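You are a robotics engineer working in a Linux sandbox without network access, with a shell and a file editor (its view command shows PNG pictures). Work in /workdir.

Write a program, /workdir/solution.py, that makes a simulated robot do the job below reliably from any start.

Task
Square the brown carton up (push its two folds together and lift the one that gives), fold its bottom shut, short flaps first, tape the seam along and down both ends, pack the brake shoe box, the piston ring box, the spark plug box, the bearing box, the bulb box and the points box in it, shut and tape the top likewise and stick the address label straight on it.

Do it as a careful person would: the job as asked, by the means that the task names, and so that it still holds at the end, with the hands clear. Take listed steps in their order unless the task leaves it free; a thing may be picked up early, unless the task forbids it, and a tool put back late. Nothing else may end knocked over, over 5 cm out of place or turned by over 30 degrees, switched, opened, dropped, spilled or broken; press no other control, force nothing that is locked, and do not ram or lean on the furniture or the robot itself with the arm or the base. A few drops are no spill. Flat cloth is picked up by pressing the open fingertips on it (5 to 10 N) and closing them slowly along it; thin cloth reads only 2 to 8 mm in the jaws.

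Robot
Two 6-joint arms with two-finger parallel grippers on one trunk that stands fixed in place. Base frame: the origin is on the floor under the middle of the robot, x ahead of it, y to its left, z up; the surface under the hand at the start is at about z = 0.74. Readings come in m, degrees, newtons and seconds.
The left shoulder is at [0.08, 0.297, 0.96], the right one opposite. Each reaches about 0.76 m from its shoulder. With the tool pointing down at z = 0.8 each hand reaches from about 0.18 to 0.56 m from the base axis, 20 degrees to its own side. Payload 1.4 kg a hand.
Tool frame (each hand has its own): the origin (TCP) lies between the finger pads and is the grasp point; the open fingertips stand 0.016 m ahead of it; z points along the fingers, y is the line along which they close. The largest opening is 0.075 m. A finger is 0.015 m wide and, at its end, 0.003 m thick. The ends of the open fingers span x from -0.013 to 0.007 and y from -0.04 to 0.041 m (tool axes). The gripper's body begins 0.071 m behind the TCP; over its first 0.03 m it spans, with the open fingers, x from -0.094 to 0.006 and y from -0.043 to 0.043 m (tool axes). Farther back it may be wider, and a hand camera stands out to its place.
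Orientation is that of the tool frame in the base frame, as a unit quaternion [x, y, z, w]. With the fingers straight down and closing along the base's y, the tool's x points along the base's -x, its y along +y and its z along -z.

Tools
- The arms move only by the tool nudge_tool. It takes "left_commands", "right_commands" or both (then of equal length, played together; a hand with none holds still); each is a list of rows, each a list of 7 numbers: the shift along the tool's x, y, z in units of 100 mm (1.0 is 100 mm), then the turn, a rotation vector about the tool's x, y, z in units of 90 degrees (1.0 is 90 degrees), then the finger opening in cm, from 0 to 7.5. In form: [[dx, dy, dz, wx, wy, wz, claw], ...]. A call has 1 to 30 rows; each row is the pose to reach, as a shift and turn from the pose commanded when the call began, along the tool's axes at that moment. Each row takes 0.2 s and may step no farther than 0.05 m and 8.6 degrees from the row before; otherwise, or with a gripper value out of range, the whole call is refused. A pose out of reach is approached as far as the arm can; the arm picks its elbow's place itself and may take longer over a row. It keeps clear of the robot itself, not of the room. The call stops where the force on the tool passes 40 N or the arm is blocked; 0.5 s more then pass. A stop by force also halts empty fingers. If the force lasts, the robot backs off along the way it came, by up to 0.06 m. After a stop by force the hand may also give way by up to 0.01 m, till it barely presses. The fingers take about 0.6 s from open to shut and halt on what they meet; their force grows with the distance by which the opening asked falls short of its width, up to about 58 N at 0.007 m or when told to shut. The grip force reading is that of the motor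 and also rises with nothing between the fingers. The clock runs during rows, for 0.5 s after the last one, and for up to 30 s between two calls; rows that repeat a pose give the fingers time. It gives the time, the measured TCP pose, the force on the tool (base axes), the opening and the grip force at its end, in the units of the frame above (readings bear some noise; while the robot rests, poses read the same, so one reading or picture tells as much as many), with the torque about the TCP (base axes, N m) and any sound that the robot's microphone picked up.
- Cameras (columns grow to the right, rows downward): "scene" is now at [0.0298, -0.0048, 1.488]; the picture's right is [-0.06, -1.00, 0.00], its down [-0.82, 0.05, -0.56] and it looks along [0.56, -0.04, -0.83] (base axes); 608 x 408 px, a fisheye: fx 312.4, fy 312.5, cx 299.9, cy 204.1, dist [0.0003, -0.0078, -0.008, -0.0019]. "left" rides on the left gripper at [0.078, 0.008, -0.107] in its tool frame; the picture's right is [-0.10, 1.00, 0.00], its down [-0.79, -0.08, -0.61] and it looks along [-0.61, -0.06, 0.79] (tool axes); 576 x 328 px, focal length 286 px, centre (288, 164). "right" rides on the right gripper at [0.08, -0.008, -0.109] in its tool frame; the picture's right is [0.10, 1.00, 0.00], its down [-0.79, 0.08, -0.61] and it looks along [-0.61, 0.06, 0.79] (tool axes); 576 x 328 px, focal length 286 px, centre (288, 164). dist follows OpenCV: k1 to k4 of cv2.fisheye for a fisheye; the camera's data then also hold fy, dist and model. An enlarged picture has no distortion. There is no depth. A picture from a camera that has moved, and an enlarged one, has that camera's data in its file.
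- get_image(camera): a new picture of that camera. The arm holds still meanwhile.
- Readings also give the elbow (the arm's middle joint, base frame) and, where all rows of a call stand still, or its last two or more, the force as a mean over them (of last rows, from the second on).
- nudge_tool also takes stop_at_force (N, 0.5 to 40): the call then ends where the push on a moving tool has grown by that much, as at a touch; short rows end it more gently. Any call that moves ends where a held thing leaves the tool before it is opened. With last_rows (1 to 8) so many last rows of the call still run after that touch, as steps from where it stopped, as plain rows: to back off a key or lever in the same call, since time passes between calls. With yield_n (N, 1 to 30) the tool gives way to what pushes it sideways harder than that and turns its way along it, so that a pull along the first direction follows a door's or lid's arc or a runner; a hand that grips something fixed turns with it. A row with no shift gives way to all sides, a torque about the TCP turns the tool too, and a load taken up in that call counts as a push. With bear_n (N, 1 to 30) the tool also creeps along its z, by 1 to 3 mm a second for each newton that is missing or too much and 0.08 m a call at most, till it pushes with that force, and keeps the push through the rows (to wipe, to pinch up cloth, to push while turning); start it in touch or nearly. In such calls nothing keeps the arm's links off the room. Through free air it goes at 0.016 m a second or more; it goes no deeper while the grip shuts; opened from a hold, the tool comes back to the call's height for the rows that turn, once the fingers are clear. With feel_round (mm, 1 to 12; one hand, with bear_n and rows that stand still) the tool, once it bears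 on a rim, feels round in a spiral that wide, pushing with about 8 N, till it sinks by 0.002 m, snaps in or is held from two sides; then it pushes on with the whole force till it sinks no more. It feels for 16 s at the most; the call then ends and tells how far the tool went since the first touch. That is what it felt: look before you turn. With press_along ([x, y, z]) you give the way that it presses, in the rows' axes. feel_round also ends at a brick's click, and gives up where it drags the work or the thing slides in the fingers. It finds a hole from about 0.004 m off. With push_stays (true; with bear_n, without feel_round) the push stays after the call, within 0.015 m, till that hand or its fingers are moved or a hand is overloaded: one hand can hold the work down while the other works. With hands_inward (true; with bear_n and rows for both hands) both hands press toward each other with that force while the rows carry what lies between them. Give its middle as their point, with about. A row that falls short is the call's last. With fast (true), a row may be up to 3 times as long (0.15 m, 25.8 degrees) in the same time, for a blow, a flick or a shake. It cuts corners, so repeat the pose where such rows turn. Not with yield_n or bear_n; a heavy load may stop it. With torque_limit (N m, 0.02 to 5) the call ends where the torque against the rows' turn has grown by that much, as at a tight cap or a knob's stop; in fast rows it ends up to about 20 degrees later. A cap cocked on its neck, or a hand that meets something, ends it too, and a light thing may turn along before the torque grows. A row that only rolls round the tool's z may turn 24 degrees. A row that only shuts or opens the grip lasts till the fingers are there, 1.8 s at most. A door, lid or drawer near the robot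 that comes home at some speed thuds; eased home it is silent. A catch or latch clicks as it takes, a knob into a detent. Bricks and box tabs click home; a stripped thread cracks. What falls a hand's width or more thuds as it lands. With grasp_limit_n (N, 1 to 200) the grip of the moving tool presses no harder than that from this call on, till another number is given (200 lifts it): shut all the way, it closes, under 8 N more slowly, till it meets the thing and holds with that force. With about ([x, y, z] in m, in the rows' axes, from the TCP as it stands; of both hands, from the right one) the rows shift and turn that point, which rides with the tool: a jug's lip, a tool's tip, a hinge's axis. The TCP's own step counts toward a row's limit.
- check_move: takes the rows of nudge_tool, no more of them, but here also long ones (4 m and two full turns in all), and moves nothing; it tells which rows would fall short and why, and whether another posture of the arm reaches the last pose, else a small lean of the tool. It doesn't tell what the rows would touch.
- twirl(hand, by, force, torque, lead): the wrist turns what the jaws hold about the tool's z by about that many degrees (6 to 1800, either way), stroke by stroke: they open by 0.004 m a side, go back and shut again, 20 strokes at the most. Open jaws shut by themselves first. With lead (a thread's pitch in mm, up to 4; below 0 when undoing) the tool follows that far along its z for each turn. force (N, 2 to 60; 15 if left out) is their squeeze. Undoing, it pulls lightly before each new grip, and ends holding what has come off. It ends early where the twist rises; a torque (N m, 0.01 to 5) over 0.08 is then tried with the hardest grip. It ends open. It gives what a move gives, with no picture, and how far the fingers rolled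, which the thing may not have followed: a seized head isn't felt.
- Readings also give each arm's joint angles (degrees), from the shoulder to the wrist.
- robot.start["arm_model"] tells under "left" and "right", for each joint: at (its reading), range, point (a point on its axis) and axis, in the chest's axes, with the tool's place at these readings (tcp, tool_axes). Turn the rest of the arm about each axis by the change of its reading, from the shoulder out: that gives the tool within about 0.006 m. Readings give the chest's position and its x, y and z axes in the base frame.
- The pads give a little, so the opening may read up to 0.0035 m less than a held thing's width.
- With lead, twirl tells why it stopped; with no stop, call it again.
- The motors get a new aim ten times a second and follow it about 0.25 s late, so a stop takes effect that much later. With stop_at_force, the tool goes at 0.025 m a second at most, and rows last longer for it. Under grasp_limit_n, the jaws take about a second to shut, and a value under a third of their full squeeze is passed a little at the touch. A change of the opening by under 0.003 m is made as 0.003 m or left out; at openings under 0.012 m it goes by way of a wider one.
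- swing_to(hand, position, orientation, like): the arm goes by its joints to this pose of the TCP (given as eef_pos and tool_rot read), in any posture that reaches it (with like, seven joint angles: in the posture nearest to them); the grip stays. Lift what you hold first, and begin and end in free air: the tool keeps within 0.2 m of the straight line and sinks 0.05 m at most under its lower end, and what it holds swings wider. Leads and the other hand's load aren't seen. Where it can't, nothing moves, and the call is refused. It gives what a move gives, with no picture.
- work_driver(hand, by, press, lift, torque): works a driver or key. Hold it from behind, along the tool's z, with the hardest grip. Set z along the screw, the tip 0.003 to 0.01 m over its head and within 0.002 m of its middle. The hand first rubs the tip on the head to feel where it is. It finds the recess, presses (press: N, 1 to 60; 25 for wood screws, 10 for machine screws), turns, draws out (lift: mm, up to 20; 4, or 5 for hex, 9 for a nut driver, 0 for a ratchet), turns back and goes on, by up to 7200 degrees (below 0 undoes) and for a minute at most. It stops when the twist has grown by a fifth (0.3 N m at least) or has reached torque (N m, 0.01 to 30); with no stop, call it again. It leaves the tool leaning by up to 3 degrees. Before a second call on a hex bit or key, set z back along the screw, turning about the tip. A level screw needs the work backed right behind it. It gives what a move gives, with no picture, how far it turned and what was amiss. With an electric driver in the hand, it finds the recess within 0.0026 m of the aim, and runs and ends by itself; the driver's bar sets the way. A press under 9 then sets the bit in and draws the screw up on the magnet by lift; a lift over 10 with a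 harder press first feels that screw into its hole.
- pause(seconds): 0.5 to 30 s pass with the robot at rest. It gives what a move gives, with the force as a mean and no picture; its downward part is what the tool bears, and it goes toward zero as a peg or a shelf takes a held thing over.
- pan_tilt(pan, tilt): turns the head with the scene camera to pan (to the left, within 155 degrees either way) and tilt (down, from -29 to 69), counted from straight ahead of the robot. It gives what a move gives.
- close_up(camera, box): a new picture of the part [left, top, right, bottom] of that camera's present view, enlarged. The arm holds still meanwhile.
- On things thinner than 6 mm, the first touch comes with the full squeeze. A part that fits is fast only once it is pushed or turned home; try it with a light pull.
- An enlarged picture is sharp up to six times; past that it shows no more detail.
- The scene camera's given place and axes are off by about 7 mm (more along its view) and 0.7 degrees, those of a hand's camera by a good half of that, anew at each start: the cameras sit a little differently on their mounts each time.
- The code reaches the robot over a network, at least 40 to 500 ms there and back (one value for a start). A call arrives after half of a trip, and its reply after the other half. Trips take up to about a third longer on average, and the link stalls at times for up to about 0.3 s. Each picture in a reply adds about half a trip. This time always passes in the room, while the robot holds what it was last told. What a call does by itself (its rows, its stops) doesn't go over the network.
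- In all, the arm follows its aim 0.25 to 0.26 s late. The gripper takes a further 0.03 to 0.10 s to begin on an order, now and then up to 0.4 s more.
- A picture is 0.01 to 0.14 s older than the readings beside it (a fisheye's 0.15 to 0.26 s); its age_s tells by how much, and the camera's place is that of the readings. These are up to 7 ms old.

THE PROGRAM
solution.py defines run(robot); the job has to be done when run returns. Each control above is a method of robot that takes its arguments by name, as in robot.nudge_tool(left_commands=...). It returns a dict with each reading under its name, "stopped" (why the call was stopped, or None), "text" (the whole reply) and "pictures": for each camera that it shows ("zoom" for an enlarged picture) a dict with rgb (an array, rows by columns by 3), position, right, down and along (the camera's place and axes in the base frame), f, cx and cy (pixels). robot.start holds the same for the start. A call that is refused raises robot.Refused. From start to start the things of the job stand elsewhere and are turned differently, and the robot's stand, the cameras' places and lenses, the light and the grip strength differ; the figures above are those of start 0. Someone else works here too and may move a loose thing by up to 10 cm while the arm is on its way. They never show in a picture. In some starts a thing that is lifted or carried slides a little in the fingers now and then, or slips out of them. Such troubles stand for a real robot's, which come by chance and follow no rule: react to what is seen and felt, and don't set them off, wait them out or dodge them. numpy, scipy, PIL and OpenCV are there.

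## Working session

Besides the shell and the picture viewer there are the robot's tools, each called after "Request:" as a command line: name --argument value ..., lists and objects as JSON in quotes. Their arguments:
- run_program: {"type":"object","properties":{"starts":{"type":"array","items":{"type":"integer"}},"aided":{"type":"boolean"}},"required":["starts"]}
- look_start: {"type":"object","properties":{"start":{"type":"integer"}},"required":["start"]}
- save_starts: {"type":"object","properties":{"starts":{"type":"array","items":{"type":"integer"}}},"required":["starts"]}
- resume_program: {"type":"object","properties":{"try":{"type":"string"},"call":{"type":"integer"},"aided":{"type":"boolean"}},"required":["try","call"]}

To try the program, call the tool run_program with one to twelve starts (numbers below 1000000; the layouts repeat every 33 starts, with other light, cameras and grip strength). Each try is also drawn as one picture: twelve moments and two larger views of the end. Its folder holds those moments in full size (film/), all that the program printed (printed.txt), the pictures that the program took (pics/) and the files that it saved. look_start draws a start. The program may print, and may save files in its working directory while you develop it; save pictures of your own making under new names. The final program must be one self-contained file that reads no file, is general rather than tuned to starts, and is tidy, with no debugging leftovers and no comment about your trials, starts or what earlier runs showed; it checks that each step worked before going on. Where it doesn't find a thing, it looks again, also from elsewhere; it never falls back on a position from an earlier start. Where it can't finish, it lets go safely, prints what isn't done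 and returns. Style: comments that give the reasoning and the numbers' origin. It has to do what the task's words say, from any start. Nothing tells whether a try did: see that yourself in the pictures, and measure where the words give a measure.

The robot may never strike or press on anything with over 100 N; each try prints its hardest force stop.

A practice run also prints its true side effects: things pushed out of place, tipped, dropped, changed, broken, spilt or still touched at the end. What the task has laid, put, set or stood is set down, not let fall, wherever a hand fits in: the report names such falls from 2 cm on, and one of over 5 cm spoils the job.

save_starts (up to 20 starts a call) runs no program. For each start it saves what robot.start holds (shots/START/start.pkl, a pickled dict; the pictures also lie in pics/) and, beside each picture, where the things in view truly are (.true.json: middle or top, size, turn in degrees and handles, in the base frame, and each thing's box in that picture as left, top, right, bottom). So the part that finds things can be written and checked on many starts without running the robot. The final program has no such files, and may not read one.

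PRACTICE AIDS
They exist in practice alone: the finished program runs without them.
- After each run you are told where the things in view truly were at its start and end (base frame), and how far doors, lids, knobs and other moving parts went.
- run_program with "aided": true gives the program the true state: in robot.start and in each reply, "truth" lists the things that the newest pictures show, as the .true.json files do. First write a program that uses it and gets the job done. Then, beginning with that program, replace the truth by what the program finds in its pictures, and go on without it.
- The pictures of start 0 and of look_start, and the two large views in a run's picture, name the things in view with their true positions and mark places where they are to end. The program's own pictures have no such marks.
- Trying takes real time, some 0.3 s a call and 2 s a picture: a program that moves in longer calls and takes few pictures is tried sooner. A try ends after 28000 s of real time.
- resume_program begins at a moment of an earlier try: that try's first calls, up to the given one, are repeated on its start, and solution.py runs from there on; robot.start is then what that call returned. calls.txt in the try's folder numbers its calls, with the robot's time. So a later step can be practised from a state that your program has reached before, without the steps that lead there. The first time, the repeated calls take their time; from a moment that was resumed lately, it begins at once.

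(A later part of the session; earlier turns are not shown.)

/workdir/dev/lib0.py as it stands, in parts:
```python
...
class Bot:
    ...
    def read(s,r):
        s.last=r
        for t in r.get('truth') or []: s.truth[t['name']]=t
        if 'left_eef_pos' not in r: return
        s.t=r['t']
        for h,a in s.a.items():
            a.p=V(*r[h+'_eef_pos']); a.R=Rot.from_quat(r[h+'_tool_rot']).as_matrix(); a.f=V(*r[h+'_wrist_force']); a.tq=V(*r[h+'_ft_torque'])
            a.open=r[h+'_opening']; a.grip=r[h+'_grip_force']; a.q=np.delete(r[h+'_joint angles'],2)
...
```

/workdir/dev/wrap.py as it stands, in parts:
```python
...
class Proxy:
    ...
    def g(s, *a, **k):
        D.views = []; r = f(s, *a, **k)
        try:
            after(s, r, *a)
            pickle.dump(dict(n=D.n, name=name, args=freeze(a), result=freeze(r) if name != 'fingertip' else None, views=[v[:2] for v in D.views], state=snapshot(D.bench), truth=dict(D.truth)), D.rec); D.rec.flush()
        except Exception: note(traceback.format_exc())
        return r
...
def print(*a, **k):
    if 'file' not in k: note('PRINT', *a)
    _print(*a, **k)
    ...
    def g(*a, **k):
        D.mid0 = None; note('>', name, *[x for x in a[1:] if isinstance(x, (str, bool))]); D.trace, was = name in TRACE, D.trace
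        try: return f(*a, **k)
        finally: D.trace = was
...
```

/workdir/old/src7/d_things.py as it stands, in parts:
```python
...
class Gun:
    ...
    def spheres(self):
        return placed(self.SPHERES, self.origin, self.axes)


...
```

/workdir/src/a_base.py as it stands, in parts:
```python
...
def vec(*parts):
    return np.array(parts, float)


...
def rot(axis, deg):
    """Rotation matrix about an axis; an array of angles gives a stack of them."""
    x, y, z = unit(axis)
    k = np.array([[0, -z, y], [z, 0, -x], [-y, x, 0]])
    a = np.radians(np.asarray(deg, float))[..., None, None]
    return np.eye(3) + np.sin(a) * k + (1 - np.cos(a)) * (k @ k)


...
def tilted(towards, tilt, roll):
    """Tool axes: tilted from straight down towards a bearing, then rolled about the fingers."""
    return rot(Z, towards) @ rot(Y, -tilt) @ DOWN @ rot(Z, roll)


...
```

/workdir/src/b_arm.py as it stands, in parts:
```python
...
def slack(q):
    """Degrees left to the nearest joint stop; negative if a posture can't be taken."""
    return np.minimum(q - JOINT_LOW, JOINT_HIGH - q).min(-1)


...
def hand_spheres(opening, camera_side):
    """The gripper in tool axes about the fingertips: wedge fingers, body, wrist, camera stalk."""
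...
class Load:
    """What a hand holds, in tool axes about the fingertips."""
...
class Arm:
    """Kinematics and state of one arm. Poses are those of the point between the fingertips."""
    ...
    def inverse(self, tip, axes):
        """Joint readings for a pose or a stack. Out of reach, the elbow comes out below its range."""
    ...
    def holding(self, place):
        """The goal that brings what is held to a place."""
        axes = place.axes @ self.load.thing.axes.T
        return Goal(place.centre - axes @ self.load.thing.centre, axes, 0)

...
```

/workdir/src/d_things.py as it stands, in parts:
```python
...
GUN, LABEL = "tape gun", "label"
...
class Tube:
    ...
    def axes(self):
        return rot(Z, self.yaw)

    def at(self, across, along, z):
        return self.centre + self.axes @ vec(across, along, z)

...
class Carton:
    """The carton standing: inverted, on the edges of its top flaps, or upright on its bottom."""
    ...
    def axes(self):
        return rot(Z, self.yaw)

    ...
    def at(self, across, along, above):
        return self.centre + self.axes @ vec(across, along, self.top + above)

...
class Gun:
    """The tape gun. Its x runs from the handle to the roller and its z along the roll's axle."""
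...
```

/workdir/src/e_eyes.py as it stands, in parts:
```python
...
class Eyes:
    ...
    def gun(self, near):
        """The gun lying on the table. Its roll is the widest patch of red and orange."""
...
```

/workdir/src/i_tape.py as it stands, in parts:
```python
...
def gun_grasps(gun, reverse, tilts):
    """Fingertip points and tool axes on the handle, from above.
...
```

```bash
cd /workdir && cat src/i_tape.py && cat /tmp/s.py
```

```text
# ------------------------------------------------------------------------------------------- tape

GUN_TILTS, TAPING_TILT = np.arange(0, 41, 5), 15  # of the fingers on the handle
TAPING_YAW = 53  # of the carton: the right arm then reaches both ends of the seam


def gun_grasps(gun, reverse, tilts):
    """Fingertip points and tool axes on the handle, from above.

    The gun lies pointing away from the robot, and can only be taken with the hand's body towards
    the roller. To tape, the wrist needs the reverse grasp; so the gun is parked crosswise, where
    both are in reach, and taken anew. With the body over the roll, the hand has to keep back.
    """
    axes = rot(Y, -np.asarray(tilts, float)) @ DOWN @ rot(Z, 180 * reverse)
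    along = [-0.046 if reverse else np.interp(tilt, (0, 25), (-0.066, -0.048)) for tilt in tilts]
    return gun.origin + grid(along, [-0.016], [-0.021]).T @ gun.axes.T, gun.axes @ axes


def gun_ease(bench, gun, reverse, things):
    tilts = [TAPING_TILT] if reverse else GUN_TILTS
    return bench.ease_from_above(bench.right, *gun_grasps(gun, reverse, tilts), things, 0.06)


def parking_room(bench, gun, things):
    """How far a lying gun keeps from the things, the turning carton and the table's edge."""
    spheres = gun.points()
    return min(min(thing.gap(spheres).min() for thing in things),
               (norm(spheres[:, :2] - bench.spot[:2]) - spheres[:, 3]).min() - 0.14,
               gun.centre[0] - bench.eyes.edge - 0.04)


def parking_place(bench):
    """A place for the gun, out of the carton's way, where both grasps are in reach."""
    things = bench.things(bench.items[GUN], bench.carton)
    here, options = gun_ease(bench, bench.items[GUN], False, things), []
    for x, y, yaw in grid(np.arange(bench.eyes.edge + 0.02, bench.eyes.edge + 0.22, 0.015),
                          np.arange(-0.4, -0.12, 0.015), range(-110, -39, 5)).T:
        gun = Gun(vec(x, y, Gun.HEIGHT), rot(Z, yaw))
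        if (room := parking_room(bench, gun, things)) > 0:
            ease = min(np.minimum(here, gun_ease(bench, gun, False, things)).max(),
                       gun_ease(bench, gun, True, things)[0])
            options.append((min(ease, 1.3) + min(room / 0.03, 1.3) + min(ease, room / 0.02, 1), gun))
    if not options:
        raise Trouble("there is no room to park the tape gun")
    return max(options, key=lambda option: option[0])[1]


def take_gun(bench, reverse, tilt):
    arm, gun = bench.right, bench.items[GUN]
    (tip,), (axes,) = gun_grasps(gun, reverse, [tilt])
    bench.descend(arm, GUN, Goal(tip, axes, 0.06))
    gripped = (gun.at(Gun.GRIP) - arm.tip) @ axes * (1, 0, 1)  # the jaws centre the handle
    held = Gun(gripped - axes.T @ gun.axes @ Gun.GRIP, axes.T @ gun.axes)
    bench.lift(arm, Load(GUN, held, gun, Gun.HANDLE, Gun.WEIGHT, held.at(Gun.ROLLER)), 200)


def move_gun(bench, place):
    """Carry the gun to a place, with the hand's body over the roll."""
    gun = bench.items[GUN]
    ease = np.minimum(*(gun_ease(bench, at, False, bench.things(gun)) for at in (gun, place)))
    take_gun(bench, False, GUN_TILTS[np.argmax(np.minimum(ease, 1) - 0.005 * abs(GUN_TILTS - 20))])
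    bench.gun_home = bench.gun_home or gun
    bench.put_down(bench.right, place)
    bench.rest()
    if shifted(place, bench.see(GUN), 0.025, 12, 360):
        raise Trouble("the tape gun is not where it was put")


def lay_tape(bench):
    """Run the tape up the far end wall, along the seam and down the near one, and cut it."""
    rig, left, right = bench.rig, bench.left, bench.right
    carton = bench.see_carton()
    across, ahead = carton.axes[:, 0], carton.axes[:, 1]
    reach = Gun.ROLLER_RADIUS + CARD / 2  # from the fold lines to the roller's axle

    def gun_goal(along, above, lean):
        """The gun stands on its roller, with the handle leaning forwards."""
        axes = carton.axes @ rot(X, -lean) @ np.column_stack([-Z, -Y, -X])
        return right.holding(Gun(carton.at(0, along, above) - axes @ Gun.ROLLER, axes))

    def roll(along, above, lean, forward=0, down=0, step=0.006, hold=0):
        """Move the roller, pushing so; gives where along and how far above the top it has got."""
        free = [across] + [ahead] * (not forward) + [Z] * (not down)
        right.trim = sum(direction * (direction @ right.trim) for direction in free)
        goal = replace(gun_goal(along, above, lean), push=forward * ahead - down * Z)
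        rig.move({right: goal}, step=step, turn=3, hold=hold)
        right.correct(free, gain=0.5)
        return ((right.contact() - carton.at(0, 0, 0)) @ carton.axes)[1:]

    def straddle(along, above, jaws, force=0):
        return Goal(carton.at(0, along, 0.003 + above), carton.axes @ tilted(-90, 42, 0), jaws,
                    -force * Z)

    def steady(out, above, force=0):
        return Goal(carton.at(0.052 + out, 0.03, 0.003 + above), tilted(-85, 49, -118), 0, -force * Z)

    def stuck():
        """Whether the tape has been heard to rip off the roll since this was last asked."""
        sounds, rig.heard = rig.heard, []
        heard.extend(sounds)
        return "rip" in sounds

    bench.go({right: gun_goal(-LONG - 0.07, 0.04, 0)})
    bench.check_hold(right)
    gripped = right.load
    held = bench.eyes.seek("the tape gun", bench.eyes.held_gun, right, gripped.thing)
    right.load = replace(gripped, thing=held, contact=held.at(Gun.ROLLER))
    # The open left hand straddles the seam and presses both long flaps shut.
    bench.approach({left: straddle(0.06, 0.08, WIDE)})
    rig.move({left: [straddle(0.06, 0.05, WIDE), straddle(0.06, 0, WIDE, 10)]}, step=0.008, hold=2)
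    rig.move({left: straddle(0.06, 0, 0.035, 13)}, hold=5)
    carton = bench.carton = replace(carton, flaps=np.full(4, 90.0))

    heard, rig.heard = [], []
    roll(-LONG - 0.04, -0.04, -3, step=0.015, hold=1)
    # The gun's side plate lifts the roller off a wall towards which the handle leans by 5 degrees.
    for lean, force in ((-3, 3), (-7, 4), (-11, 5)):
        roll(-LONG - reach - 0.015, -0.05, lean)
        roll(-LONG - reach - 0.008, -0.05, lean)
        wall = roll(-LONG - reach, -0.05, lean, forward=force, hold=3)[0]
        if stuck():
            break
    else:
        raise Trouble("the tape does not take on the wall")
    # The tape parts where the roller skips 2.5 cm, and the arm gives by 17 mm a newton this way.
    # So it pushes only lightly as it goes up, in small steps, until the wall gives out.
    along, above = roll(wall, -0.02, lean, forward=force)
    for height in np.arange(-0.014, 0.035, 0.004):
        if along < wall + 0.005:
            along, above = roll(wall, height, lean, forward=1.7)
    for _ in range(4):  # pressed down before its axle is over the top, it would catch
        if along < wall + reach - 0.002:
            above += 0.002
            along = roll(wall + reach, above, lean, forward=1)[0]
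    roll(max(along, wall + reach + 0.008), above, lean, down=3)
    for along in np.linspace(wall + 0.04, 0, 4):
        top = roll(along, above, np.interp(along, (-0.1, 0), (0, 5)), down=4.5)[1]
    # The tape now holds the flaps; the left hand moves aside and holds the carton instead.
    rig.move({left: [straddle(0.06, 0, 0.035), straddle(0.11, 0.04, 0.035)]}, step=0.012)
    rig.move({left: straddle(0.11, 0.04, 0).moved(0.08 * across)})
    bench.go({left: steady(0.02, 0.04)})
    rig.move({left: [steady(0, 0), steady(0, 0, 16)]}, step=0.008)
    # The handle leans ever farther forwards, so that the roller can reach down the near wall.
    # At 54 degrees, the side plate would lift it off the top.
    for along in np.arange(0.015, 0.091, 0.015):
        top = above = roll(along, top, 5 + 420 * along, down=4.5)[1]
    for aim in np.arange(0.096, 0.16, 0.005):  # it feels its way over the corner
        if above > top - 0.01:
            along, above = roll(aim, top, 43, down=3.5)
    for _ in range(3):  # until its axle is below the edge; or else it would roll up again
        if above > top - 0.018:
            above = roll(along, top - 0.022, 46, hold=1)[1]
    wall = roll(along, min(above, top - 0.022), 48, forward=-4.5, hold=1)[0]
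    stuck()
    for depth in (0.036, 0.049, 0.062):  # any deeper, and the gun's frame lifts the roller off
        roll(wall, top - depth, 54, forward=-5, step=0.004)
    whole = stuck() and "snap" not in heard
    # Drawn away from the wall by 0.1, the tape is cut.
    for away in np.arange(0.004, 0.13, 0.02):
        roll(wall + away, -0.06 + 0.3 * away, 54 - 300 * away)
    rig.move({left: [steady(0, 0.005), steady(0.06, 0.05)]}, step=0.012)
    roll(LONG + 0.1, 0.06, 10, step=0.02)
    right.load = gripped
    bench.rest(left)
    if not whole:
        raise Trouble("the tape has not been laid in one piece")


def tape(bench):
    slide(bench, replace(bench.carton, centre=bench.spot, yaw=TAPING_YAW))
    gun = bench.see(GUN)
    if not bench.gun_home or gun_ease(bench, gun, True, bench.things(gun))[0] < 0.3:
        move_gun(bench, parking_place(bench))
    take_gun(bench, True, TAPING_TILT)
    lay_tape(bench)
    bench.put_down(bench.right, bench.right.load.source)
    bench.rest()
    if bench.see_carton().flaps[::2].min() < 70:
        raise Trouble("the tape does not hold the flaps")
    bench.carton = replace(bench.carton, flaps=np.full(4, 90.0), taped=True)


def return_gun(bench):
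    if shifted(bench.gun_home, bench.see(GUN), 0.025, 12, 360):
        move_gun(bench, bench.gun_home)


exec(open('base.py').read())
R=Arm('right');L=Arm('left'); gun=Gun(vec(.3,-.3,Gun.HEIGHT),rot(Z,-80)); (tip,),(axes,)=gun_grasps(gun,True,[15])
held=Gun((gun.origin-tip)@axes,axes.T@gun.axes); R.load=Load(GUN,held,gun,0,0,held.at(Gun.ROLLER))
def rs(c,poses):
    o=[]
    for al,ab,lean in poses:
        a=c.axes@rot(X,-lean)@np.column_stack([-Z,-Y,-X]); g=R.holding(Gun(c.at(0,al,ab)-a@Gun.ROLLER,a)); o.append(R.spheres(R.inverse(g.tip,g.axes),.025))
    return np.vstack(o)
late=((0,.014,5),(.045,.014,24),(.09,.014,43),(.126,-.01,46),(.126,-.05,54),(.19,-.04,36),(.25,-.02,17),(.21,.06,10))
cs=[Carton(vec(x,y,0),yaw,inv) for x,y,yaw,inv in product((.37,.46),(.02,.11),(49,57),(0,1))]
T=grid(range(-130,-60,5),range(35,66,5),range(-150,-40,10)); A=tilted(*T)
for along in (.03,0,-.02):
  S=np.full(len(A),99.);G=S.copy()
  for c in cs:
    q=L.inverse(c.at(.052,along,.003),A); S=np.minimum(S,slack(q)); S=np.minimum(S,slack(L.inverse(c.at(.07,along,.043),A))); G=np.minimum(G,apart(L.spheres(q,0),rs(c,late)).min(-1)*1e3)
  m=np.minimum(S*2,G+10); print(along,[(T[:,k].astype(int).tolist(),round(S[k]),round(G[k])) for k in np.argsort(-m)[:4]])
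for c in cs[::3]:
    q=L.inverse(c.at(0,.06,.003),c.axes@tilted(-90,42,0)); print(round(apart(L.spheres(q,.035),rs(c,late[:1])).min()*1e3),end=' ')
```

```bash
cd /workdir && cat src/b_arm.py
```

```text
# ------------------------------------------------------------------------------------------- arms

# Joint ranges and link lengths are those of robot.start["arm_model"], less 2 degrees at each stop.
# The elbow (third joint) is straight at 13.8 degrees; bent to 24, it costs only 2 mm of reach.
JOINT_LOW = vec(-146, -86, 24, -86, 4, -116)
JOINT_HIGH = vec(171, 116, 173, 86, 176, 116)
UPPER_ARM, FOREARM, FOREARM_KINK, WRIST_LINK = 0.264, 0.25224, 13.761, 0.074
TIP_AHEAD = 0.016  # the fingertips stand this far ahead of the TCP
TIP_TO_WRIST = vec(-0.044, 0, -0.1823)  # in tool axes
STIFFNESS = vec(80, 80, 80, 10, 10, 10)  # N m per radian: how the joints give under a steady push
WIDE = 0.075  # largest opening
TOOL_DOWN = vec(0, 25, 105, 50, 90, 0)  # a posture in the middle of the work
STAND = Block(np.zeros(3), np.eye(3), vec(0.182, 0.45, 0.862))  # check_move keeps the hands out


def slack(q):
    """Degrees left to the nearest joint stop; negative if a posture can't be taken."""
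    return np.minimum(q - JOINT_LOW, JOINT_HIGH - q).min(-1)


@lru_cache
def hand_spheres(opening, camera_side):
    """The gripper in tool axes about the fingertips: wedge fingers, body, wrist, camera stalk."""
    spheres = []
    for z, back, thick in ((0, -0.006, 0.003), (-0.012, -0.015, 0.004), (-0.024, -0.025, 0.006),
                           (-0.036, -0.035, 0.01), (-0.049, -0.048, 0.014), (-0.061, -0.07, 0.019),
                           (-0.072, -0.094, 0.023)):
        spheres += [(x, side * (opening / 2 + thick), z, 0)
                    for x in np.linspace(back, 0.006, 3) for side in (-1, 1)]
    for x, side in product((-0.094, -0.044, 0.006), (-1, 0, 1)):
        spheres += [(x, side * max(0.043, opening / 2 + 0.026), -0.082, 0),
                    (x, side * 0.043, -0.111, 0)]
    spheres += [(-0.044, 0, z, 0.03) for z in (-0.096, -0.126, -0.151)]
    spheres += [(0.086, 0.008 * camera_side, -0.138, 0.0135),
                (0.05, 0, -0.14, 0.007), (0.02, 0, -0.14, 0.007)]
    return np.array(spheres)


@dataclass
class Goal:
    """Where the fingertips are wanted, the opening (None keeps it), and the force to exert."""

    tip: np.ndarray
    axes: np.ndarray
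    jaws: float = None
    push: np.ndarray = field(default_factory=lambda: np.zeros(3))

    def moved(self, by, **changes):
        return replace(self, tip=self.tip + by, **changes)


@dataclass
class Load:
    """What a hand holds, in tool axes about the fingertips."""

    name: str
    thing: object
    source: object = None  # the thing as it lay before, in the base frame
    width: float = 0.0  # between the jaws
    weight: float = 0.0
    contact: np.ndarray = field(default_factory=lambda: np.zeros(3))  # where a push acts


class Arm:
    """Kinematics and state of one arm. Poses are those of the point between the fingertips."""

    def __init__(self, name):
        self.name = name
        self.side = 1 if name == "left" else -1
        self.base = vec(0.06, 0.3 * self.side, 0.96)
        self.flange = np.array([[1, 0, 0], [0, 0, -self.side], [0, self.side, 0]], float)
        self.trim = np.zeros(3)  # added to every aim, against friction and sag
        self.offsets, self.shift = np.zeros(6), np.zeros(3)  # true minus read: joints, base
        self.load = None
        self.tip = self.axes = self.joints = self.opening = None  # readings
        self.aim = self.sent = None  # the goal last asked for, and the pose sent for it

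    def calibrate(self, offsets, shift):
        """Take joint offsets into account. The readings are nearly right with the tool pointing
        down, so the base is shifted to make up for the offsets there, and then by shift more."""
        self.offsets, self.shift = offsets, np.zeros(3)
        self.shift = shift + self.chain(TOOL_DOWN, raw=True)[0] - self.chain(TOOL_DOWN)[0]

    def read(self, reply):
        axes = Rotation.from_quat(reply[self.name + "_tool_rot"]).as_matrix()
        tip = reply[self.name + "_eef_pos"] + axes[:, 2] * TIP_AHEAD
        self.joints = self.inverse(tip + self.shift, axes) + self.offsets
        self.tip, self.axes = self.chain(self.joints)[:2]
        self.opening = reply[self.name + "_opening"]

    def resync(self):
        """After a stop of either arm the robot takes the measured pose for the commanded one."""
        jaws = self.aim.jaws if self.aim else self.opening
        self.aim = Goal(self.tip, self.axes, jaws)
        self.sent = Goal(*self.chain(self.joints, raw=True)[:2], jaws)
        self.trim = np.zeros(3)

    def with_jaws(self, goal):
        return replace(goal, jaws=self.aim.jaws) if goal.jaws is None else goal

    def chain(self, q, raw=False):
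        """For joint readings (one set or a stack): tip, tool axes, joint points and joint axes.
        With raw, as the robot itself reckons them."""
        base = self.base if raw else self.base + self.shift
        q = np.moveaxis(q if raw else q + self.offsets, -1, 0)
        swivel = rot(Z, -self.side * q[0])
        up, across = swivel[..., 2], swivel[..., 1]
        upper, fore, link = (swivel @ rot(Y, a) for a in
                             (q[1], q[1] + q[2] - FOREARM_KINK, q[1] + q[2] + q[3]))
        shoulder = base + 0.02 * swivel[..., 0]
        elbow = shoulder + UPPER_ARM * upper[..., 2]
        cuff = elbow + FOREARM * fore[..., 2]
        wrist = cuff + WRIST_LINK * link[..., 2]
        axes = link @ rot(X, -self.side * q[4]) @ self.flange @ rot(Z, -self.side * q[5])
        points = [base + 0 * wrist, shoulder, elbow, cuff, wrist, wrist]
        hinges = [-self.side * up, across, across, across, -self.side * link[..., 0],
                  -self.side * axes[..., 2]]
        return wrist - axes @ TIP_TO_WRIST, axes, np.stack(points, -2), np.stack(hinges, -2)

    def inverse(self, tip, axes):
        """Joint readings for a pose or a stack. Out of reach, the elbow comes out below its range."""
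        reach = tip + axes @ TIP_TO_WRIST - self.base - self.shift
        swivel = bearing(reach)
        local = rot(Z, -swivel) @ axes
        pitch = np.degrees(np.arctan2(local[..., 0, 2], local[..., 2, 2]))
        out = norm(reach[..., :2]) - 0.02 - WRIST_LINK * sin(pitch)
        up = reach[..., 2] - WRIST_LINK * cos(pitch)
        bend = (out**2 + up**2 - UPPER_ARM**2 - FOREARM**2) / (2 * UPPER_ARM * FOREARM)
        elbow = np.degrees(np.arccos(np.clip(bend, -1, 1)))
        lift = np.degrees(np.arctan2(out, up)
                          - np.arctan2(FOREARM * sin(elbow), UPPER_ARM + FOREARM * cos(elbow)))
        elbow = elbow + FOREARM_KINK - 170 * np.maximum(0, bend - 1)
        wrist = np.degrees(np.arccos(np.clip(-self.side * local[..., 1, 2], -1, 1)))
        roll = bearing((rot(Y, -pitch) @ local)[..., 0, :])
        return np.stack([-self.side * swivel, lift, elbow, wrap(pitch - lift - elbow), wrist,
                         self.side * roll], -1) - self.offsets

    def solve(self, tip, axes):
        """Joint angles within range. If need be the tool leans, so that the tip stays on target."""
        q = self.inverse(tip, axes)
        start = np.clip(q, JOINT_LOW, JOINT_HIGH)
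        if np.array_equal(q, start):
            return q

        def miss(joints):
            there, held, _, _ = self.chain(joints)
            return np.r_[(there - tip) * 1e4, turn_between(axes, held)]  # 1 mm counts as 10 degrees

        return least_squares(miss, start, bounds=(JOINT_LOW - 1e-6, JOINT_HIGH + 1e-6), xtol=1e-4).x

    def command(self, goal):
        """The pose to send, so that the soft joints end up at the goal and exert its push."""
        q = self.solve(goal.tip + self.trim, goal.axes)
        tip, axes, points, hinges = self.chain(q)
        forces = [(tip, goal.push)]
        if self.load:
            forces = [(tip + axes @ self.load.contact, goal.push),
                      (tip + axes @ self.load.thing.centre, Z * self.load.weight)]
        torque = sum((hinges * np.cross(at - points, force)).sum(1) for at, force in forces)
        q = np.clip(q + np.degrees(torque / STIFFNESS), JOINT_LOW, JOINT_HIGH)
        return Goal(*self.chain(q, raw=True)[:2], goal.jaws)

    def spheres(self, q, opening=None):
        """The hand, its load and then, as the last 13, the links, for one or more postures."""
        tip, axes, points, hinges = self.chain(q)
        hand = hand_spheres(self.aim.jaws if opening is None else opening, self.side)
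        if self.load:
            hand = np.vstack([hand, self.load.thing.points()])
        _, shoulder, elbow, cuff, wrist, _ = np.moveaxis(points, -2, 0)
        links = [wrist, wrist + hinges[..., 4, :] * self.side * 0.05, cuff]
        links += [lerp(a, b, t) for a, b in ((cuff, elbow), (elbow, shoulder))
                  for t in (0.2, 0.4, 0.6, 0.8, 1)]
        centres = np.concatenate([tip[..., None, :] + hand[:, :3] @ np.swapaxes(axes, -1, -2),
                                  np.stack(links, -2)], -2)
        radii = np.r_[hand[:, 3], 0.035, 0.035, [0.046] * 6, [0.05] * 5]
        return np.concatenate([centres, centres[..., :1] * 0 + radii[:, None]], -1)

    def contact(self, pose=None):
        """The working point (the fingertips, or that of a held tool) in a pose or as read."""
        pose = pose or self
        return pose.tip + pose.axes @ self.load.contact if self.load else pose.tip

    def holding(self, place):
        """The goal that brings what is held to a place."""
        axes = place.axes @ self.load.thing.axes.T
        return Goal(place.centre - axes @ self.load.thing.centre, axes, 0)

    def holds(self):
        """The pads give, so the opening reads up to 3.5 mm less than the width."""
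        return -0.007 < self.opening - self.load.width < 0.004

    def correct(self, along=np.eye(3), gain=0.7):
        """Trim away the present position error along those directions in which nothing touches."""
        error = self.contact(self.aim) - self.contact()
        for direction in along:
            self.trim = self.trim + gain * direction * np.clip(error @ direction, -0.012, 0.012)
        self.trim = np.clip(self.trim, -0.02, 0.02)
        return max(abs(error @ direction) for direction in along)


class Rig:
    """Both arms: straight moves in contact, and planned moves through free air."""

    def __init__(self, robot):
        self.robot = robot
        self.left, self.right = self.arms = Arm("left"), Arm("right")
        self.heard = []
        self.adrift = False
        self.random = np.random.default_rng(0)
        self.read(robot.start)
        for arm in self.arms:
            arm.resync()

    def read(self, reply):
        if "left_eef_pos" in reply:
            for arm in self.arms:
                arm.read(reply)
        for line in reply["text"].splitlines():
            if line.startswith("heard:"):
                self.heard += line[6:].replace(",", " ").split()
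        return reply

    def pause(self, seconds):
        self.read(self.robot.pause(seconds=seconds))

    def anchor(self, arm):
        """Rows are relative, and a stop leaves their origin some mm in doubt. This move is not."""
        pose = arm.sent
        self.read(self.robot.swing_to(
            hand=arm.name, position=(pose.tip - TIP_AHEAD * pose.axes[:, 2]).tolist(),
            orientation=Rotation.from_matrix(pose.axes).as_quat().tolist()))

    def send(self, poses, **options):
        """Play lists of poses {arm: [Goal]} together, split into the rows and calls allowed."""
        rows = {arm: [arm.sent] for arm in poses}
        for k in range(len(next(iter(poses.values())))):
            legs = {arm: (rows[arm][-1], poses[arm][k]) for arm in poses}
            count = max(steps(*leg, 0.035, 7.5) for leg in legs.values())
            for arm, leg in legs.items():
                rows[arm] += [blend(*leg, (i + 1) / count) for i in range(count)]
        for first in range(1, len(next(iter(rows.values()))), 30):
            commands = {arm.name + "_commands": [row(arm.sent, p) for p in path[first:first + 30]]
                        for arm, path in rows.items()}
            reply = self.read(self.robot.nudge_tool(**commands, **options))
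            for arm, path in rows.items():
                arm.sent = path[first:first + 30][-1]
            if reply["stopped"] or "out of reach" in reply["text"]:
                for arm in self.arms:
                    arm.resync()
                self.adrift = True
                raise Trouble(reply["stopped"] or "a pose was out of reach")

    def move(self, paths, step=0.02, turn=6, hold=0, **options):
        """Straight lines through {arm: goal or list of goals}; step and turn are per 0.2 s row."""
        paths = {arm: path if isinstance(path, list) else [path] for arm, path in paths.items()}
        poses = {arm: [] for arm in paths}
        for goals in zip(*paths.values()):
            goals = [arm.with_jaws(goal) for arm, goal in zip(paths, goals)]
            count = max(steps(arm.aim, goal, step, turn) for arm, goal in zip(paths, goals))
            for arm, goal in zip(paths, goals):
                poses[arm] += [arm.command(blend(arm.aim, goal, (i + 1) / count))
                               for i in range(count)]
                arm.aim = goal
        self.send({arm: path + path[-1:] * hold for arm, path in poses.items()}, **options)

    def settle(self, *arms, within=0.0015):
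        """Trim the arms onto their aims; they have to be in free air."""
        for _ in range(4):
            if max(arm.correct() for arm in arms) < within:
                break
            self.move({arm: arm.aim for arm in arms}, hold=1)

    def grip(self, arm, opening, force=200):
        self.move({arm: replace(arm.aim, jaws=opening)}, hold=4, grasp_limit_n=force)

    def other(self, arm):
        return self.right if arm is self.left else self.left

    def clearance(self, arm, q, things, opening=None):
        return self.gaps(arm, q, things, opening).min(0)

    def gaps(self, arm, q, things, opening):
        """The arm's distances to the table, each of the things, its stand and the other arm."""
        body = arm.spheres(q, opening)
        hand = body[..., :-13, :]
        gaps = [body[..., 2] - body[..., 3] - TABLE] + [thing.gap(body) for thing in things]
        gaps.append(STAND.gap(hand[..., :len(hand_spheres(0, arm.side)), :]))
        gaps.append(norm(hand[..., :2]) - hand[..., 3] - 0.09)  # the head's mast
        gaps.append(norm(hand[..., :2] - arm.base[:2]) - hand[..., 3] - 0.075)  # own shoulder
        gaps.append(apart(body, self.other(arm).spheres(self.other(arm).joints)[::2]))
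        return np.array([gap.min(-1) for gap in gaps])

    def route(self, arm, start, end, things, opening):
        """Postures from start to end that keep 2 cm off everything, or less near the two ends."""
        ends = np.array([start, end])
        tips, gaps = arm.chain(ends)[0], self.gaps(arm, ends, things, opening)

        def free(a, b):
            q = np.linspace(a, b, int(abs(b - a).max() / 2.5) + 2)
            needed = (gaps[:, None] - 0.003 + 0.2 * cdist(arm.chain(q)[0], tips)).min(-1)
            return (self.gaps(arm, q, things, opening) >= np.minimum(needed, 0.02)).all()

        if free(start, end):
            return [start, end]
        # Grow a random tree from either end, each node kept as the path that leads to it.
        trees = [[[start]], [[end]]]
        for k in range(2000):
            own, other = trees[k % 2], trees[1 - k % 2]
            path = own[self.random.integers(len(own))]
            q = np.clip(path[-1] + self.random.normal(0, 1, 6) * vec(9, 9, 9, 12, 12, 15),
                        JOINT_LOW, JOINT_HIGH)
            if not free(path[-1], q):
                continue
            own.append(path + [q])
            nearest = min(other, key=lambda p: norm(p[-1] - q))
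            if free(q, nearest[-1]):
                path = (own[-1] + nearest[::-1])[::-1 if k % 2 else 1]
                short, i = [start], 0
                while i < len(path) - 1:
                    i = next(j for j in range(len(path) - 1, i, -1)
                             if j == i + 1 or free(path[i], path[j]))
                    short.append(path[i])
                return short
        raise Trouble(f"no free way for the {arm.name} arm")

    def way(self, arm, goal, things):
        """One posture a row on the way to a goal, no part of the hand faster than 0.14 m/s."""
        start, end = arm.solve(arm.aim.tip, arm.aim.axes), arm.solve(goal.tip, goal.axes)
        route = self.route(arm, start, end, things, max(goal.jaws, arm.aim.jaws))
        postures = []
        for a, b in zip(route, route[1:]):
            swept = norm(np.diff(arm.spheres(np.linspace(a, b, 5))[..., :3], axis=0)).sum(0).max()
            count = int(max(swept / 0.028, abs(b - a).max() / 7)) + 1
            postures += list(np.linspace(a, b, count + 1)[1:])
        return postures

    def travel(self, goals, things):
        """Go to {arm: goal} through free air; both at once unless they would come near each other."""
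        goals = {arm: arm.with_jaws(goal) for arm, goal in goals.items()}
        ways = {arm: self.way(arm, goal, things) for arm, goal in goals.items()}
        count = max(map(len, ways.values())) + 1
        ways = {arm: way + way[-1:] * (count - len(way)) for arm, way in ways.items()}
        if len(ways) == 2:
            bodies = zip(*(arm.spheres(np.array(way)) for arm, way in ways.items()))
            if min(apart(a, b).min() for a, b in bodies) < 0.02:
                for arm, goal in goals.items():
                    self.travel({arm: goal}, things)
                return
        for arm, goal in goals.items():
            arm.aim, arm.trim = goal, np.zeros(3)
        self.send({arm: [arm.command(Goal(*arm.chain(q)[:2], arm.aim.jaws)) for q in way]
                   for arm, way in ways.items()})


def apart(spheres, others):
    """Distances between two arms, less 0.012 for the parts that the spheres leave out."""
    distances = cdist(spheres[..., :3].reshape(-1, 3), others[:, :3]) - others[:, 3]
    return distances.min(1).reshape(spheres.shape[:-1]) - spheres[..., 3] - 0.012


def steps(a, b, step, turn):
    """How many rows it takes from one goal to the next; a force builds up by 3 N a row."""
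    return int(max(norm(b.tip - a.tip) / step, norm(turn_between(a.axes, b.axes)) / turn,
                   norm(b.push - a.push) / 3) - 1e-6) + 1


def blend(a, b, t):
    return Goal(lerp(a.tip, b.tip, t), a.axes @ turned(turn_between(a.axes, b.axes) * t), b.jaws,
                lerp(a.push, b.push, t))


def row(origin, pose):
    """A pose as a row of nudge_tool: the TCP's shift in 0.1 m, the turn in 90 degrees, cm."""
    shift = pose.tip - origin.tip - (pose.axes[:, 2] - origin.axes[:, 2]) * TIP_AHEAD
    return [*(shift @ origin.axes * 10).tolist(),
            *(turn_between(origin.axes, pose.axes) / 90).tolist(),
            float(np.clip(pose.jaws, 0, WIDE) * 100)]
```

```bash
cd /workdir/dev && cat > /tmp/s.py <<'E'
exec(open('base.py').read())
R=Arm('right');L=Arm('left'); gun=Gun(vec(.3,-.3,Gun.HEIGHT),rot(Z,-80)); (tip,),(axes,)=gun_grasps(gun,True,[15])
held=Gun((gun.origin-tip)@axes,axes.T@gun.axes); R.load=Load(GUN,held,gun,0,0,held.at(Gun.ROLLER))
def rq(c,p):
    al,ab,lean=p
    a=c.axes@rot(X,-lean)@np.column_stack([-Z,-Y,-X]); g=R.holding(Gun(c.at(0,al,ab)-a@Gun.ROLLER,a)); return R.inverse(g.tip,g.axes)
late=((0,.014,5),(.045,.014,24),(.09,.014,43),(.126,-.01,46),(.126,-.05,54),(.19,-.04,36),(.25,-.02,17),(.21,.06,10))
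early=((-.18,.04,0),(-.125,-.05,-3),(-.125,-.05,-11),(-.11,.015,-3))
nh=len(hand_spheres(0,1))
for x,y in ((.38,.03),(.38,.1),(.45,.03),(.45,.1)):
  for yaw in (53,60,67):
    c=Carton(vec(x,y,0),yaw,0)
    q=L.inverse(c.at(.052,.03,.003),tilted(-85,49,-118)); ls=L.spheres(q,0)
    o=[]
    for p in late:
        qr=rq(c,p); rs=R.spheres(qr,.025); d=cdist(ls[:,:3],rs[:,:3])-ls[:,3:4]-rs[:,3]-.012
        i,j=np.unravel_index(d.argmin(),d.shape); o.append(f"{d.min()*1e3:.0f}({i-nh},{j-len(rs)+13})")
    print(x,y,yaw,'L',round(slack(q)),'R',[round(slack(rq(c,p))) for p in early+late],*o)
print(nh,len(rs))
E
python /tmp/s.py; cat /workdir/src/d_things.py
```

```text
0.38 0.03 53 L 39 R [47, 50, 44, 52, 50, 48, 44, 38, 33, 38, 45, 56] 20(-62,-5) 11(-62,-5) 7(-3,-7) -3(10,-19) -12(11,-19) -15(10,-19) -2(9,-19) 15(-3,-13)
0.38 0.03 60 L 39 R [41, 44, 38, 45, 52, 44, 45, 44, 35, 43, 51, 60] 20(-62,-5) 11(-62,-5) 21(-3,-7) 21(-3,-11) 21(11,-19) 22(10,-19) 32(9,-19) 28(-3,-13)
0.38 0.03 67 L 39 R [35, 38, 33, 39, 54, 41, 37, 37, 28, 39, 43, 54] 21(-62,-5) 10(-62,-5) 34(-3,-7) 34(-3,-11) 42(-3,-11) 45(-3,-11) 51(-3,-11) 41(-3,-13)
0.38 0.1 53 L 37 R [55, 59, 53, 61, 61, 63, 44, 38, 34, 38, 46, 55] 20(-62,-5) 11(-62,-5) -26(9,-19) -58(10,-19) -58(11,-19) -61(10,-19) -46(9,-19) -2(8,-17)
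0.38 0.1 60 L 37 R [49, 52, 46, 53, 62, 58, 50, 44, 40, 44, 51, 62] 20(-62,-5) 11(-62,-5) -2(9,-19) -25(10,-19) -35(11,-19) -26(11,-17) -18(10,-17) 18(8,-17)
0.38 0.1 67 L 37 R [41, 45, 40, 47, 64, 55, 53, 50, 36, 50, 58, 68] 21(-62,-5) 10(-62,-5) 27(9,-19) 11(10,-19) -3(12,-19) 6(11,-17) 9(11,-84) 36(9,-84)
0.45 0.03 53 L 39 R [45, 48, 43, 49, 63, 56, 55, 48, 39, 47, 55, 67] 20(-62,-5) 11(-62,-5) 7(-3,-7) -0(9,-19) 7(10,-19) -15(9,-19) -7(8,-19) 15(-3,-13)
0.45 0.03 60 L 39 R [32, 41, 37, 43, 60, 52, 47, 47, 32, 50, 53, 64] 20(-62,-5) 11(-62,-5) 21(-3,-7) 21(-3,-11) 29(10,-19) 18(9,-19) 26(8,-19) 28(-3,-13)
0.45 0.03 67 L 39 R [6, 35, 31, 36, 51, 50, 40, 37, 26, 39, 44, 58] 21(-62,-5) 10(-62,-5) 34(-3,-7) 34(-3,-11) 42(-3,-11) 45(-3,-11) 51(-3,-11) 41(-3,-13)
0.45 0.1 53 L 37 R [41, 56, 50, 57, 74, 70, 52, 47, 42, 46, 54, 60] 20(-62,-5) 11(-62,-5) -17(8,-19) -43(9,-19) -25(12,-38) -53(9,-19) -47(8,-19) 1(7,-18)
0.45 0.1 60 L 37 R [22, 49, 44, 48, 68, 66, 59, 53, 41, 53, 60, 69] 20(-62,-5) 11(-62,-5) 5(8,-19) -21(9,-19) -19(11,-19) -34(10,-19) -20(9,-18) 22(7,-18)
0.45 0.1 67 L 37 R [-22, 42, 28, 35, 59, 63, 56, 49, 34, 52, 61, 72] 21(-62,-5) 10(-62,-5) 30(9,-19) 9(10,-19) 0(11,-19) -2(10,-19) 11(9,-18) 41(-3,-13)
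66 98
# ----------------------------------------------------------------------------------------- things

# The carton, measured between its fold lines: half its length, half its width, its walls' height
# and its flaps' length. Its own x runs across it and its y along the seam.
LONG, SHORT, WALL, FLAP = 0.1115, 0.0765, 0.101, 0.075
CARD = 0.004  # thickness: by so much the short flaps are hinged below the long ones
FOLD = 2 * SHORT - CARD  # from crease to crease of a short wall
SIDES = np.array([X, Y, -X, -Y])  # far, left, near, right while the carton's yaw is 0
FAR_SIDE, LEFT_SIDE, NEAR_SIDE, RIGHT_SIDE = range(4)

BOXES = {  # colour; length, width and height
    "brake shoe box": ("blue", vec(0.11, 0.052, 0.036)),
    "bulb box": ("grey", vec(0.07, 0.04, 0.038)),
    "spark plug box": ("yellow", vec(0.09, 0.026, 0.026)),
    "points box": ("orange", vec(0.055, 0.038, 0.024)),
    "bearing box": ("green", vec(0.054, 0.054, 0.022)),
    "piston ring box": ("red", vec(0.056, 0.056, 0.018)),
}
GUN, LABEL = "tape gun", "label"
LABEL_HALF, LABEL_HEIGHT = vec(0.057, 0.038, 0), 0.815  # its x points from the free end inwards


@dataclass
class Tube:
    """The carton lying on a long wall. At a rise of 0 degrees it is flat, at 90 it is square."""

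    centre: np.ndarray  # of the wall that it lies on, at z = 0
    yaw: float
    rise: float
    taped: bool = False  # its far end is shut
    scales = (0.006, 0.006, 4, 8)

    @property
    def axes(self):
        return rot(Z, self.yaw)

    def at(self, across, along, z):
        return self.centre + self.axes @ vec(across, along, z)

    def numbers(self):
        return np.r_[self.centre[:2], self.yaw, self.rise]

    def having(self, p):
        return replace(self, centre=vec(p[0], p[1], 0), yaw=p[2], rise=np.clip(p[3], 0, 150))

    def parts(self):
        layers = ((0, TABLE), (-FOLD * cos(self.rise), TABLE + 2 * CARD + FOLD * sin(self.rise)))
        ends = (-WALL / 2 - FLAP, WALL / 2 + (CARD if self.taped else FLAP))
        return [self.centre + vec(*((x, y + shift, z) for x in ends for y in (-LONG, LONG)
                                    for shift, z in layers)) @ self.axes.T]

    def blocks(self):
        local = self.parts()[0] @ self.axes
        return [Block(self.axes @ local.mean(0), self.axes, np.ptp(local, axis=0) / 2)]


@dataclass
class Carton:
    """The carton standing: inverted, on the edges of its top flaps, or upright on its bottom."""

    centre: np.ndarray  # at z = 0
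    yaw: float
    inverted: bool
    flaps: np.ndarray = field(default_factory=lambda: np.zeros(4))  # by side: 0 open, 90 shut
    skew: float = 0.0  # degrees out of square
    taped: bool = False  # its upper end is shut for good
    scales = (0.006, 0.006, 4, 3, 20, 20, 20, 20)

    @property
    def axes(self):
        return rot(Z, self.yaw)

    @property
    def top(self):
        """The height of the long flaps' hinges."""
        return TABLE + WALL + (FLAP + 0.001 if self.inverted else 0.002)

    def at(self, across, along, above):
        return self.centre + self.axes @ vec(across, along, self.top + above)

    def numbers(self):
        return np.r_[self.centre[:2], self.yaw, self.skew, self.flaps]

    def having(self, p):
        return replace(self, centre=vec(p[0], p[1], 0), yaw=p[2], skew=p[3],
                       flaps=self.flaps if self.taped else np.clip(p[4:], -60, 90))

    def flap(self, side, angle):
        """The middle of a flap's hinge, and as axes its outer normal, hinge and way to its edge."""
        out = self.axes @ SIDES[side]
        along = np.cross(Z, out)
        hinge = self.at(*SIDES[side, :2] * (SHORT, LONG), -CARD * (side % 2))
        return hinge, rot(along, -angle) @ np.column_stack([out, along, Z])

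    def blocks(self):
        height = (self.top - TABLE) / 2
        blocks = [Block(self.at(0, 0, -height), self.axes, vec(SHORT, LONG, height))]
        for side, angle in enumerate(self.flaps):
            hinge, axes = self.flap(side, angle)
            half = vec(CARD / 4, (SHORT if side % 2 else LONG) - 0.002, FLAP / 2)
            blocks.append(Block(hinge + axes[:, 2] * FLAP / 2, axes, half))
        return blocks

    def parts(self):
        shear = np.outer(self.axes[:, 0], self.axes[:, 1]) * sin(self.skew)
        corners = [block.corners() for block in self.blocks()]
        return [points + (points - self.centre) @ shear for points in corners]


@dataclass
class Gun:
    """The tape gun. Its x runs from the handle to the roller and its z along the roll's axle."""

    origin: np.ndarray
    axes: np.ndarray
    HEIGHT = TABLE + 0.029  # of the origin while it lies on its side
    WEIGHT, CENTRE = 4.3, vec(0.04, 0, 0)  # from the joint torques while it is held
    ROLL, ROLL_RADIUS = vec(0.036, 0.01, 0), 0.055
    ROLLER, ROLLER_RADIUS = vec(0.1415, -0.05, 0), 0.012
    HANDLE = 0.025  # its width
    GRIP = vec(-0.05, -0.016, 0)  # on the handle, as near the roll as the fingers can go
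    SPHERES = vec(*[(x, -0.016, 0, 0.016) for x in np.linspace(-0.14, -0.04, 6)],
                  *[(*(vec(0.036, 0.01, 0) + 0.029 * heading(a)), 0.028) for a in range(0, 360, 45)],
                  *[(0.1415, -0.05, z, 0.012) for z in (-0.016, 0, 0.016)],
                  *[(0.11, -0.025, z, 0.017) for z in (-0.011, 0.011)])

    @property
    def centre(self):
        return self.at(self.CENTRE)

    def at(self, point):
        return self.origin + self.axes @ point

    def blocks(self):
        return [Block(self.at(centre), self.axes, vec(*half)) for centre, half in (
            ((-0.0875, -0.016, 0), (0.066, 0.0125, 0.012)), (self.ROLL, (0.05, 0.05, 0.027)),
            ((0.12, -0.035, 0), (0.033, 0.028, 0.027)))]

    def parts(self):
        """What shows red or orange: the handle and the roll."""
        rim = self.ROLL + self.ROLL_RADIUS * rot(Z, np.arange(0, 360, 15))[:, :, 0]
        roll = np.vstack([rim + 0.025 * Z, rim - 0.025 * Z])
        return [self.blocks()[0].corners(), self.origin + roll @ self.axes.T]

    def band(self):
        """The tape, 0.048 wide, on its way from the roll round the roller."""
        rim = self.ROLLER + self.ROLLER_RADIUS * rot(Z, np.arange(0, 360, 45))[:, :, 0]
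        edge = np.vstack([rim, self.ROLL + self.ROLL_RADIUS * X])
        return self.origin + np.vstack([edge + 0.024 * Z, edge - 0.024 * Z]) @ self.axes.T

    def points(self):
        return placed(self.SPHERES, self.origin, self.axes)


def lying(point, yaw, half):
    """A block that lies on the table."""
    return Block(vec(point[0], point[1], TABLE + half[2]), rot(Z, yaw), half)


def yaw_of(thing):
    return bearing(thing.axes[:, 0])


def shifted(before, now, distance=0.012, angle=6, period=180):
    """Whether a thing has left its place by more than two sightings of it differ."""
    return (norm((now.centre - before.centre)[:2]) > distance
            or abs(wrap(yaw_of(now) - yaw_of(before), period)) > angle)


def wall_at(y):
    return Block(vec(0.5, y - 0.2, 1), np.eye(3), vec(1, 0.2, 1))


def feeder_of(label):
    """The feeder under the label: 0.12 square, with the label's near end overhanging by 0.024."""
    return lying(label.centre + 0.026 * label.axes[:, 0], yaw_of(label), vec(0.059, 0.06, 0.0375))
```

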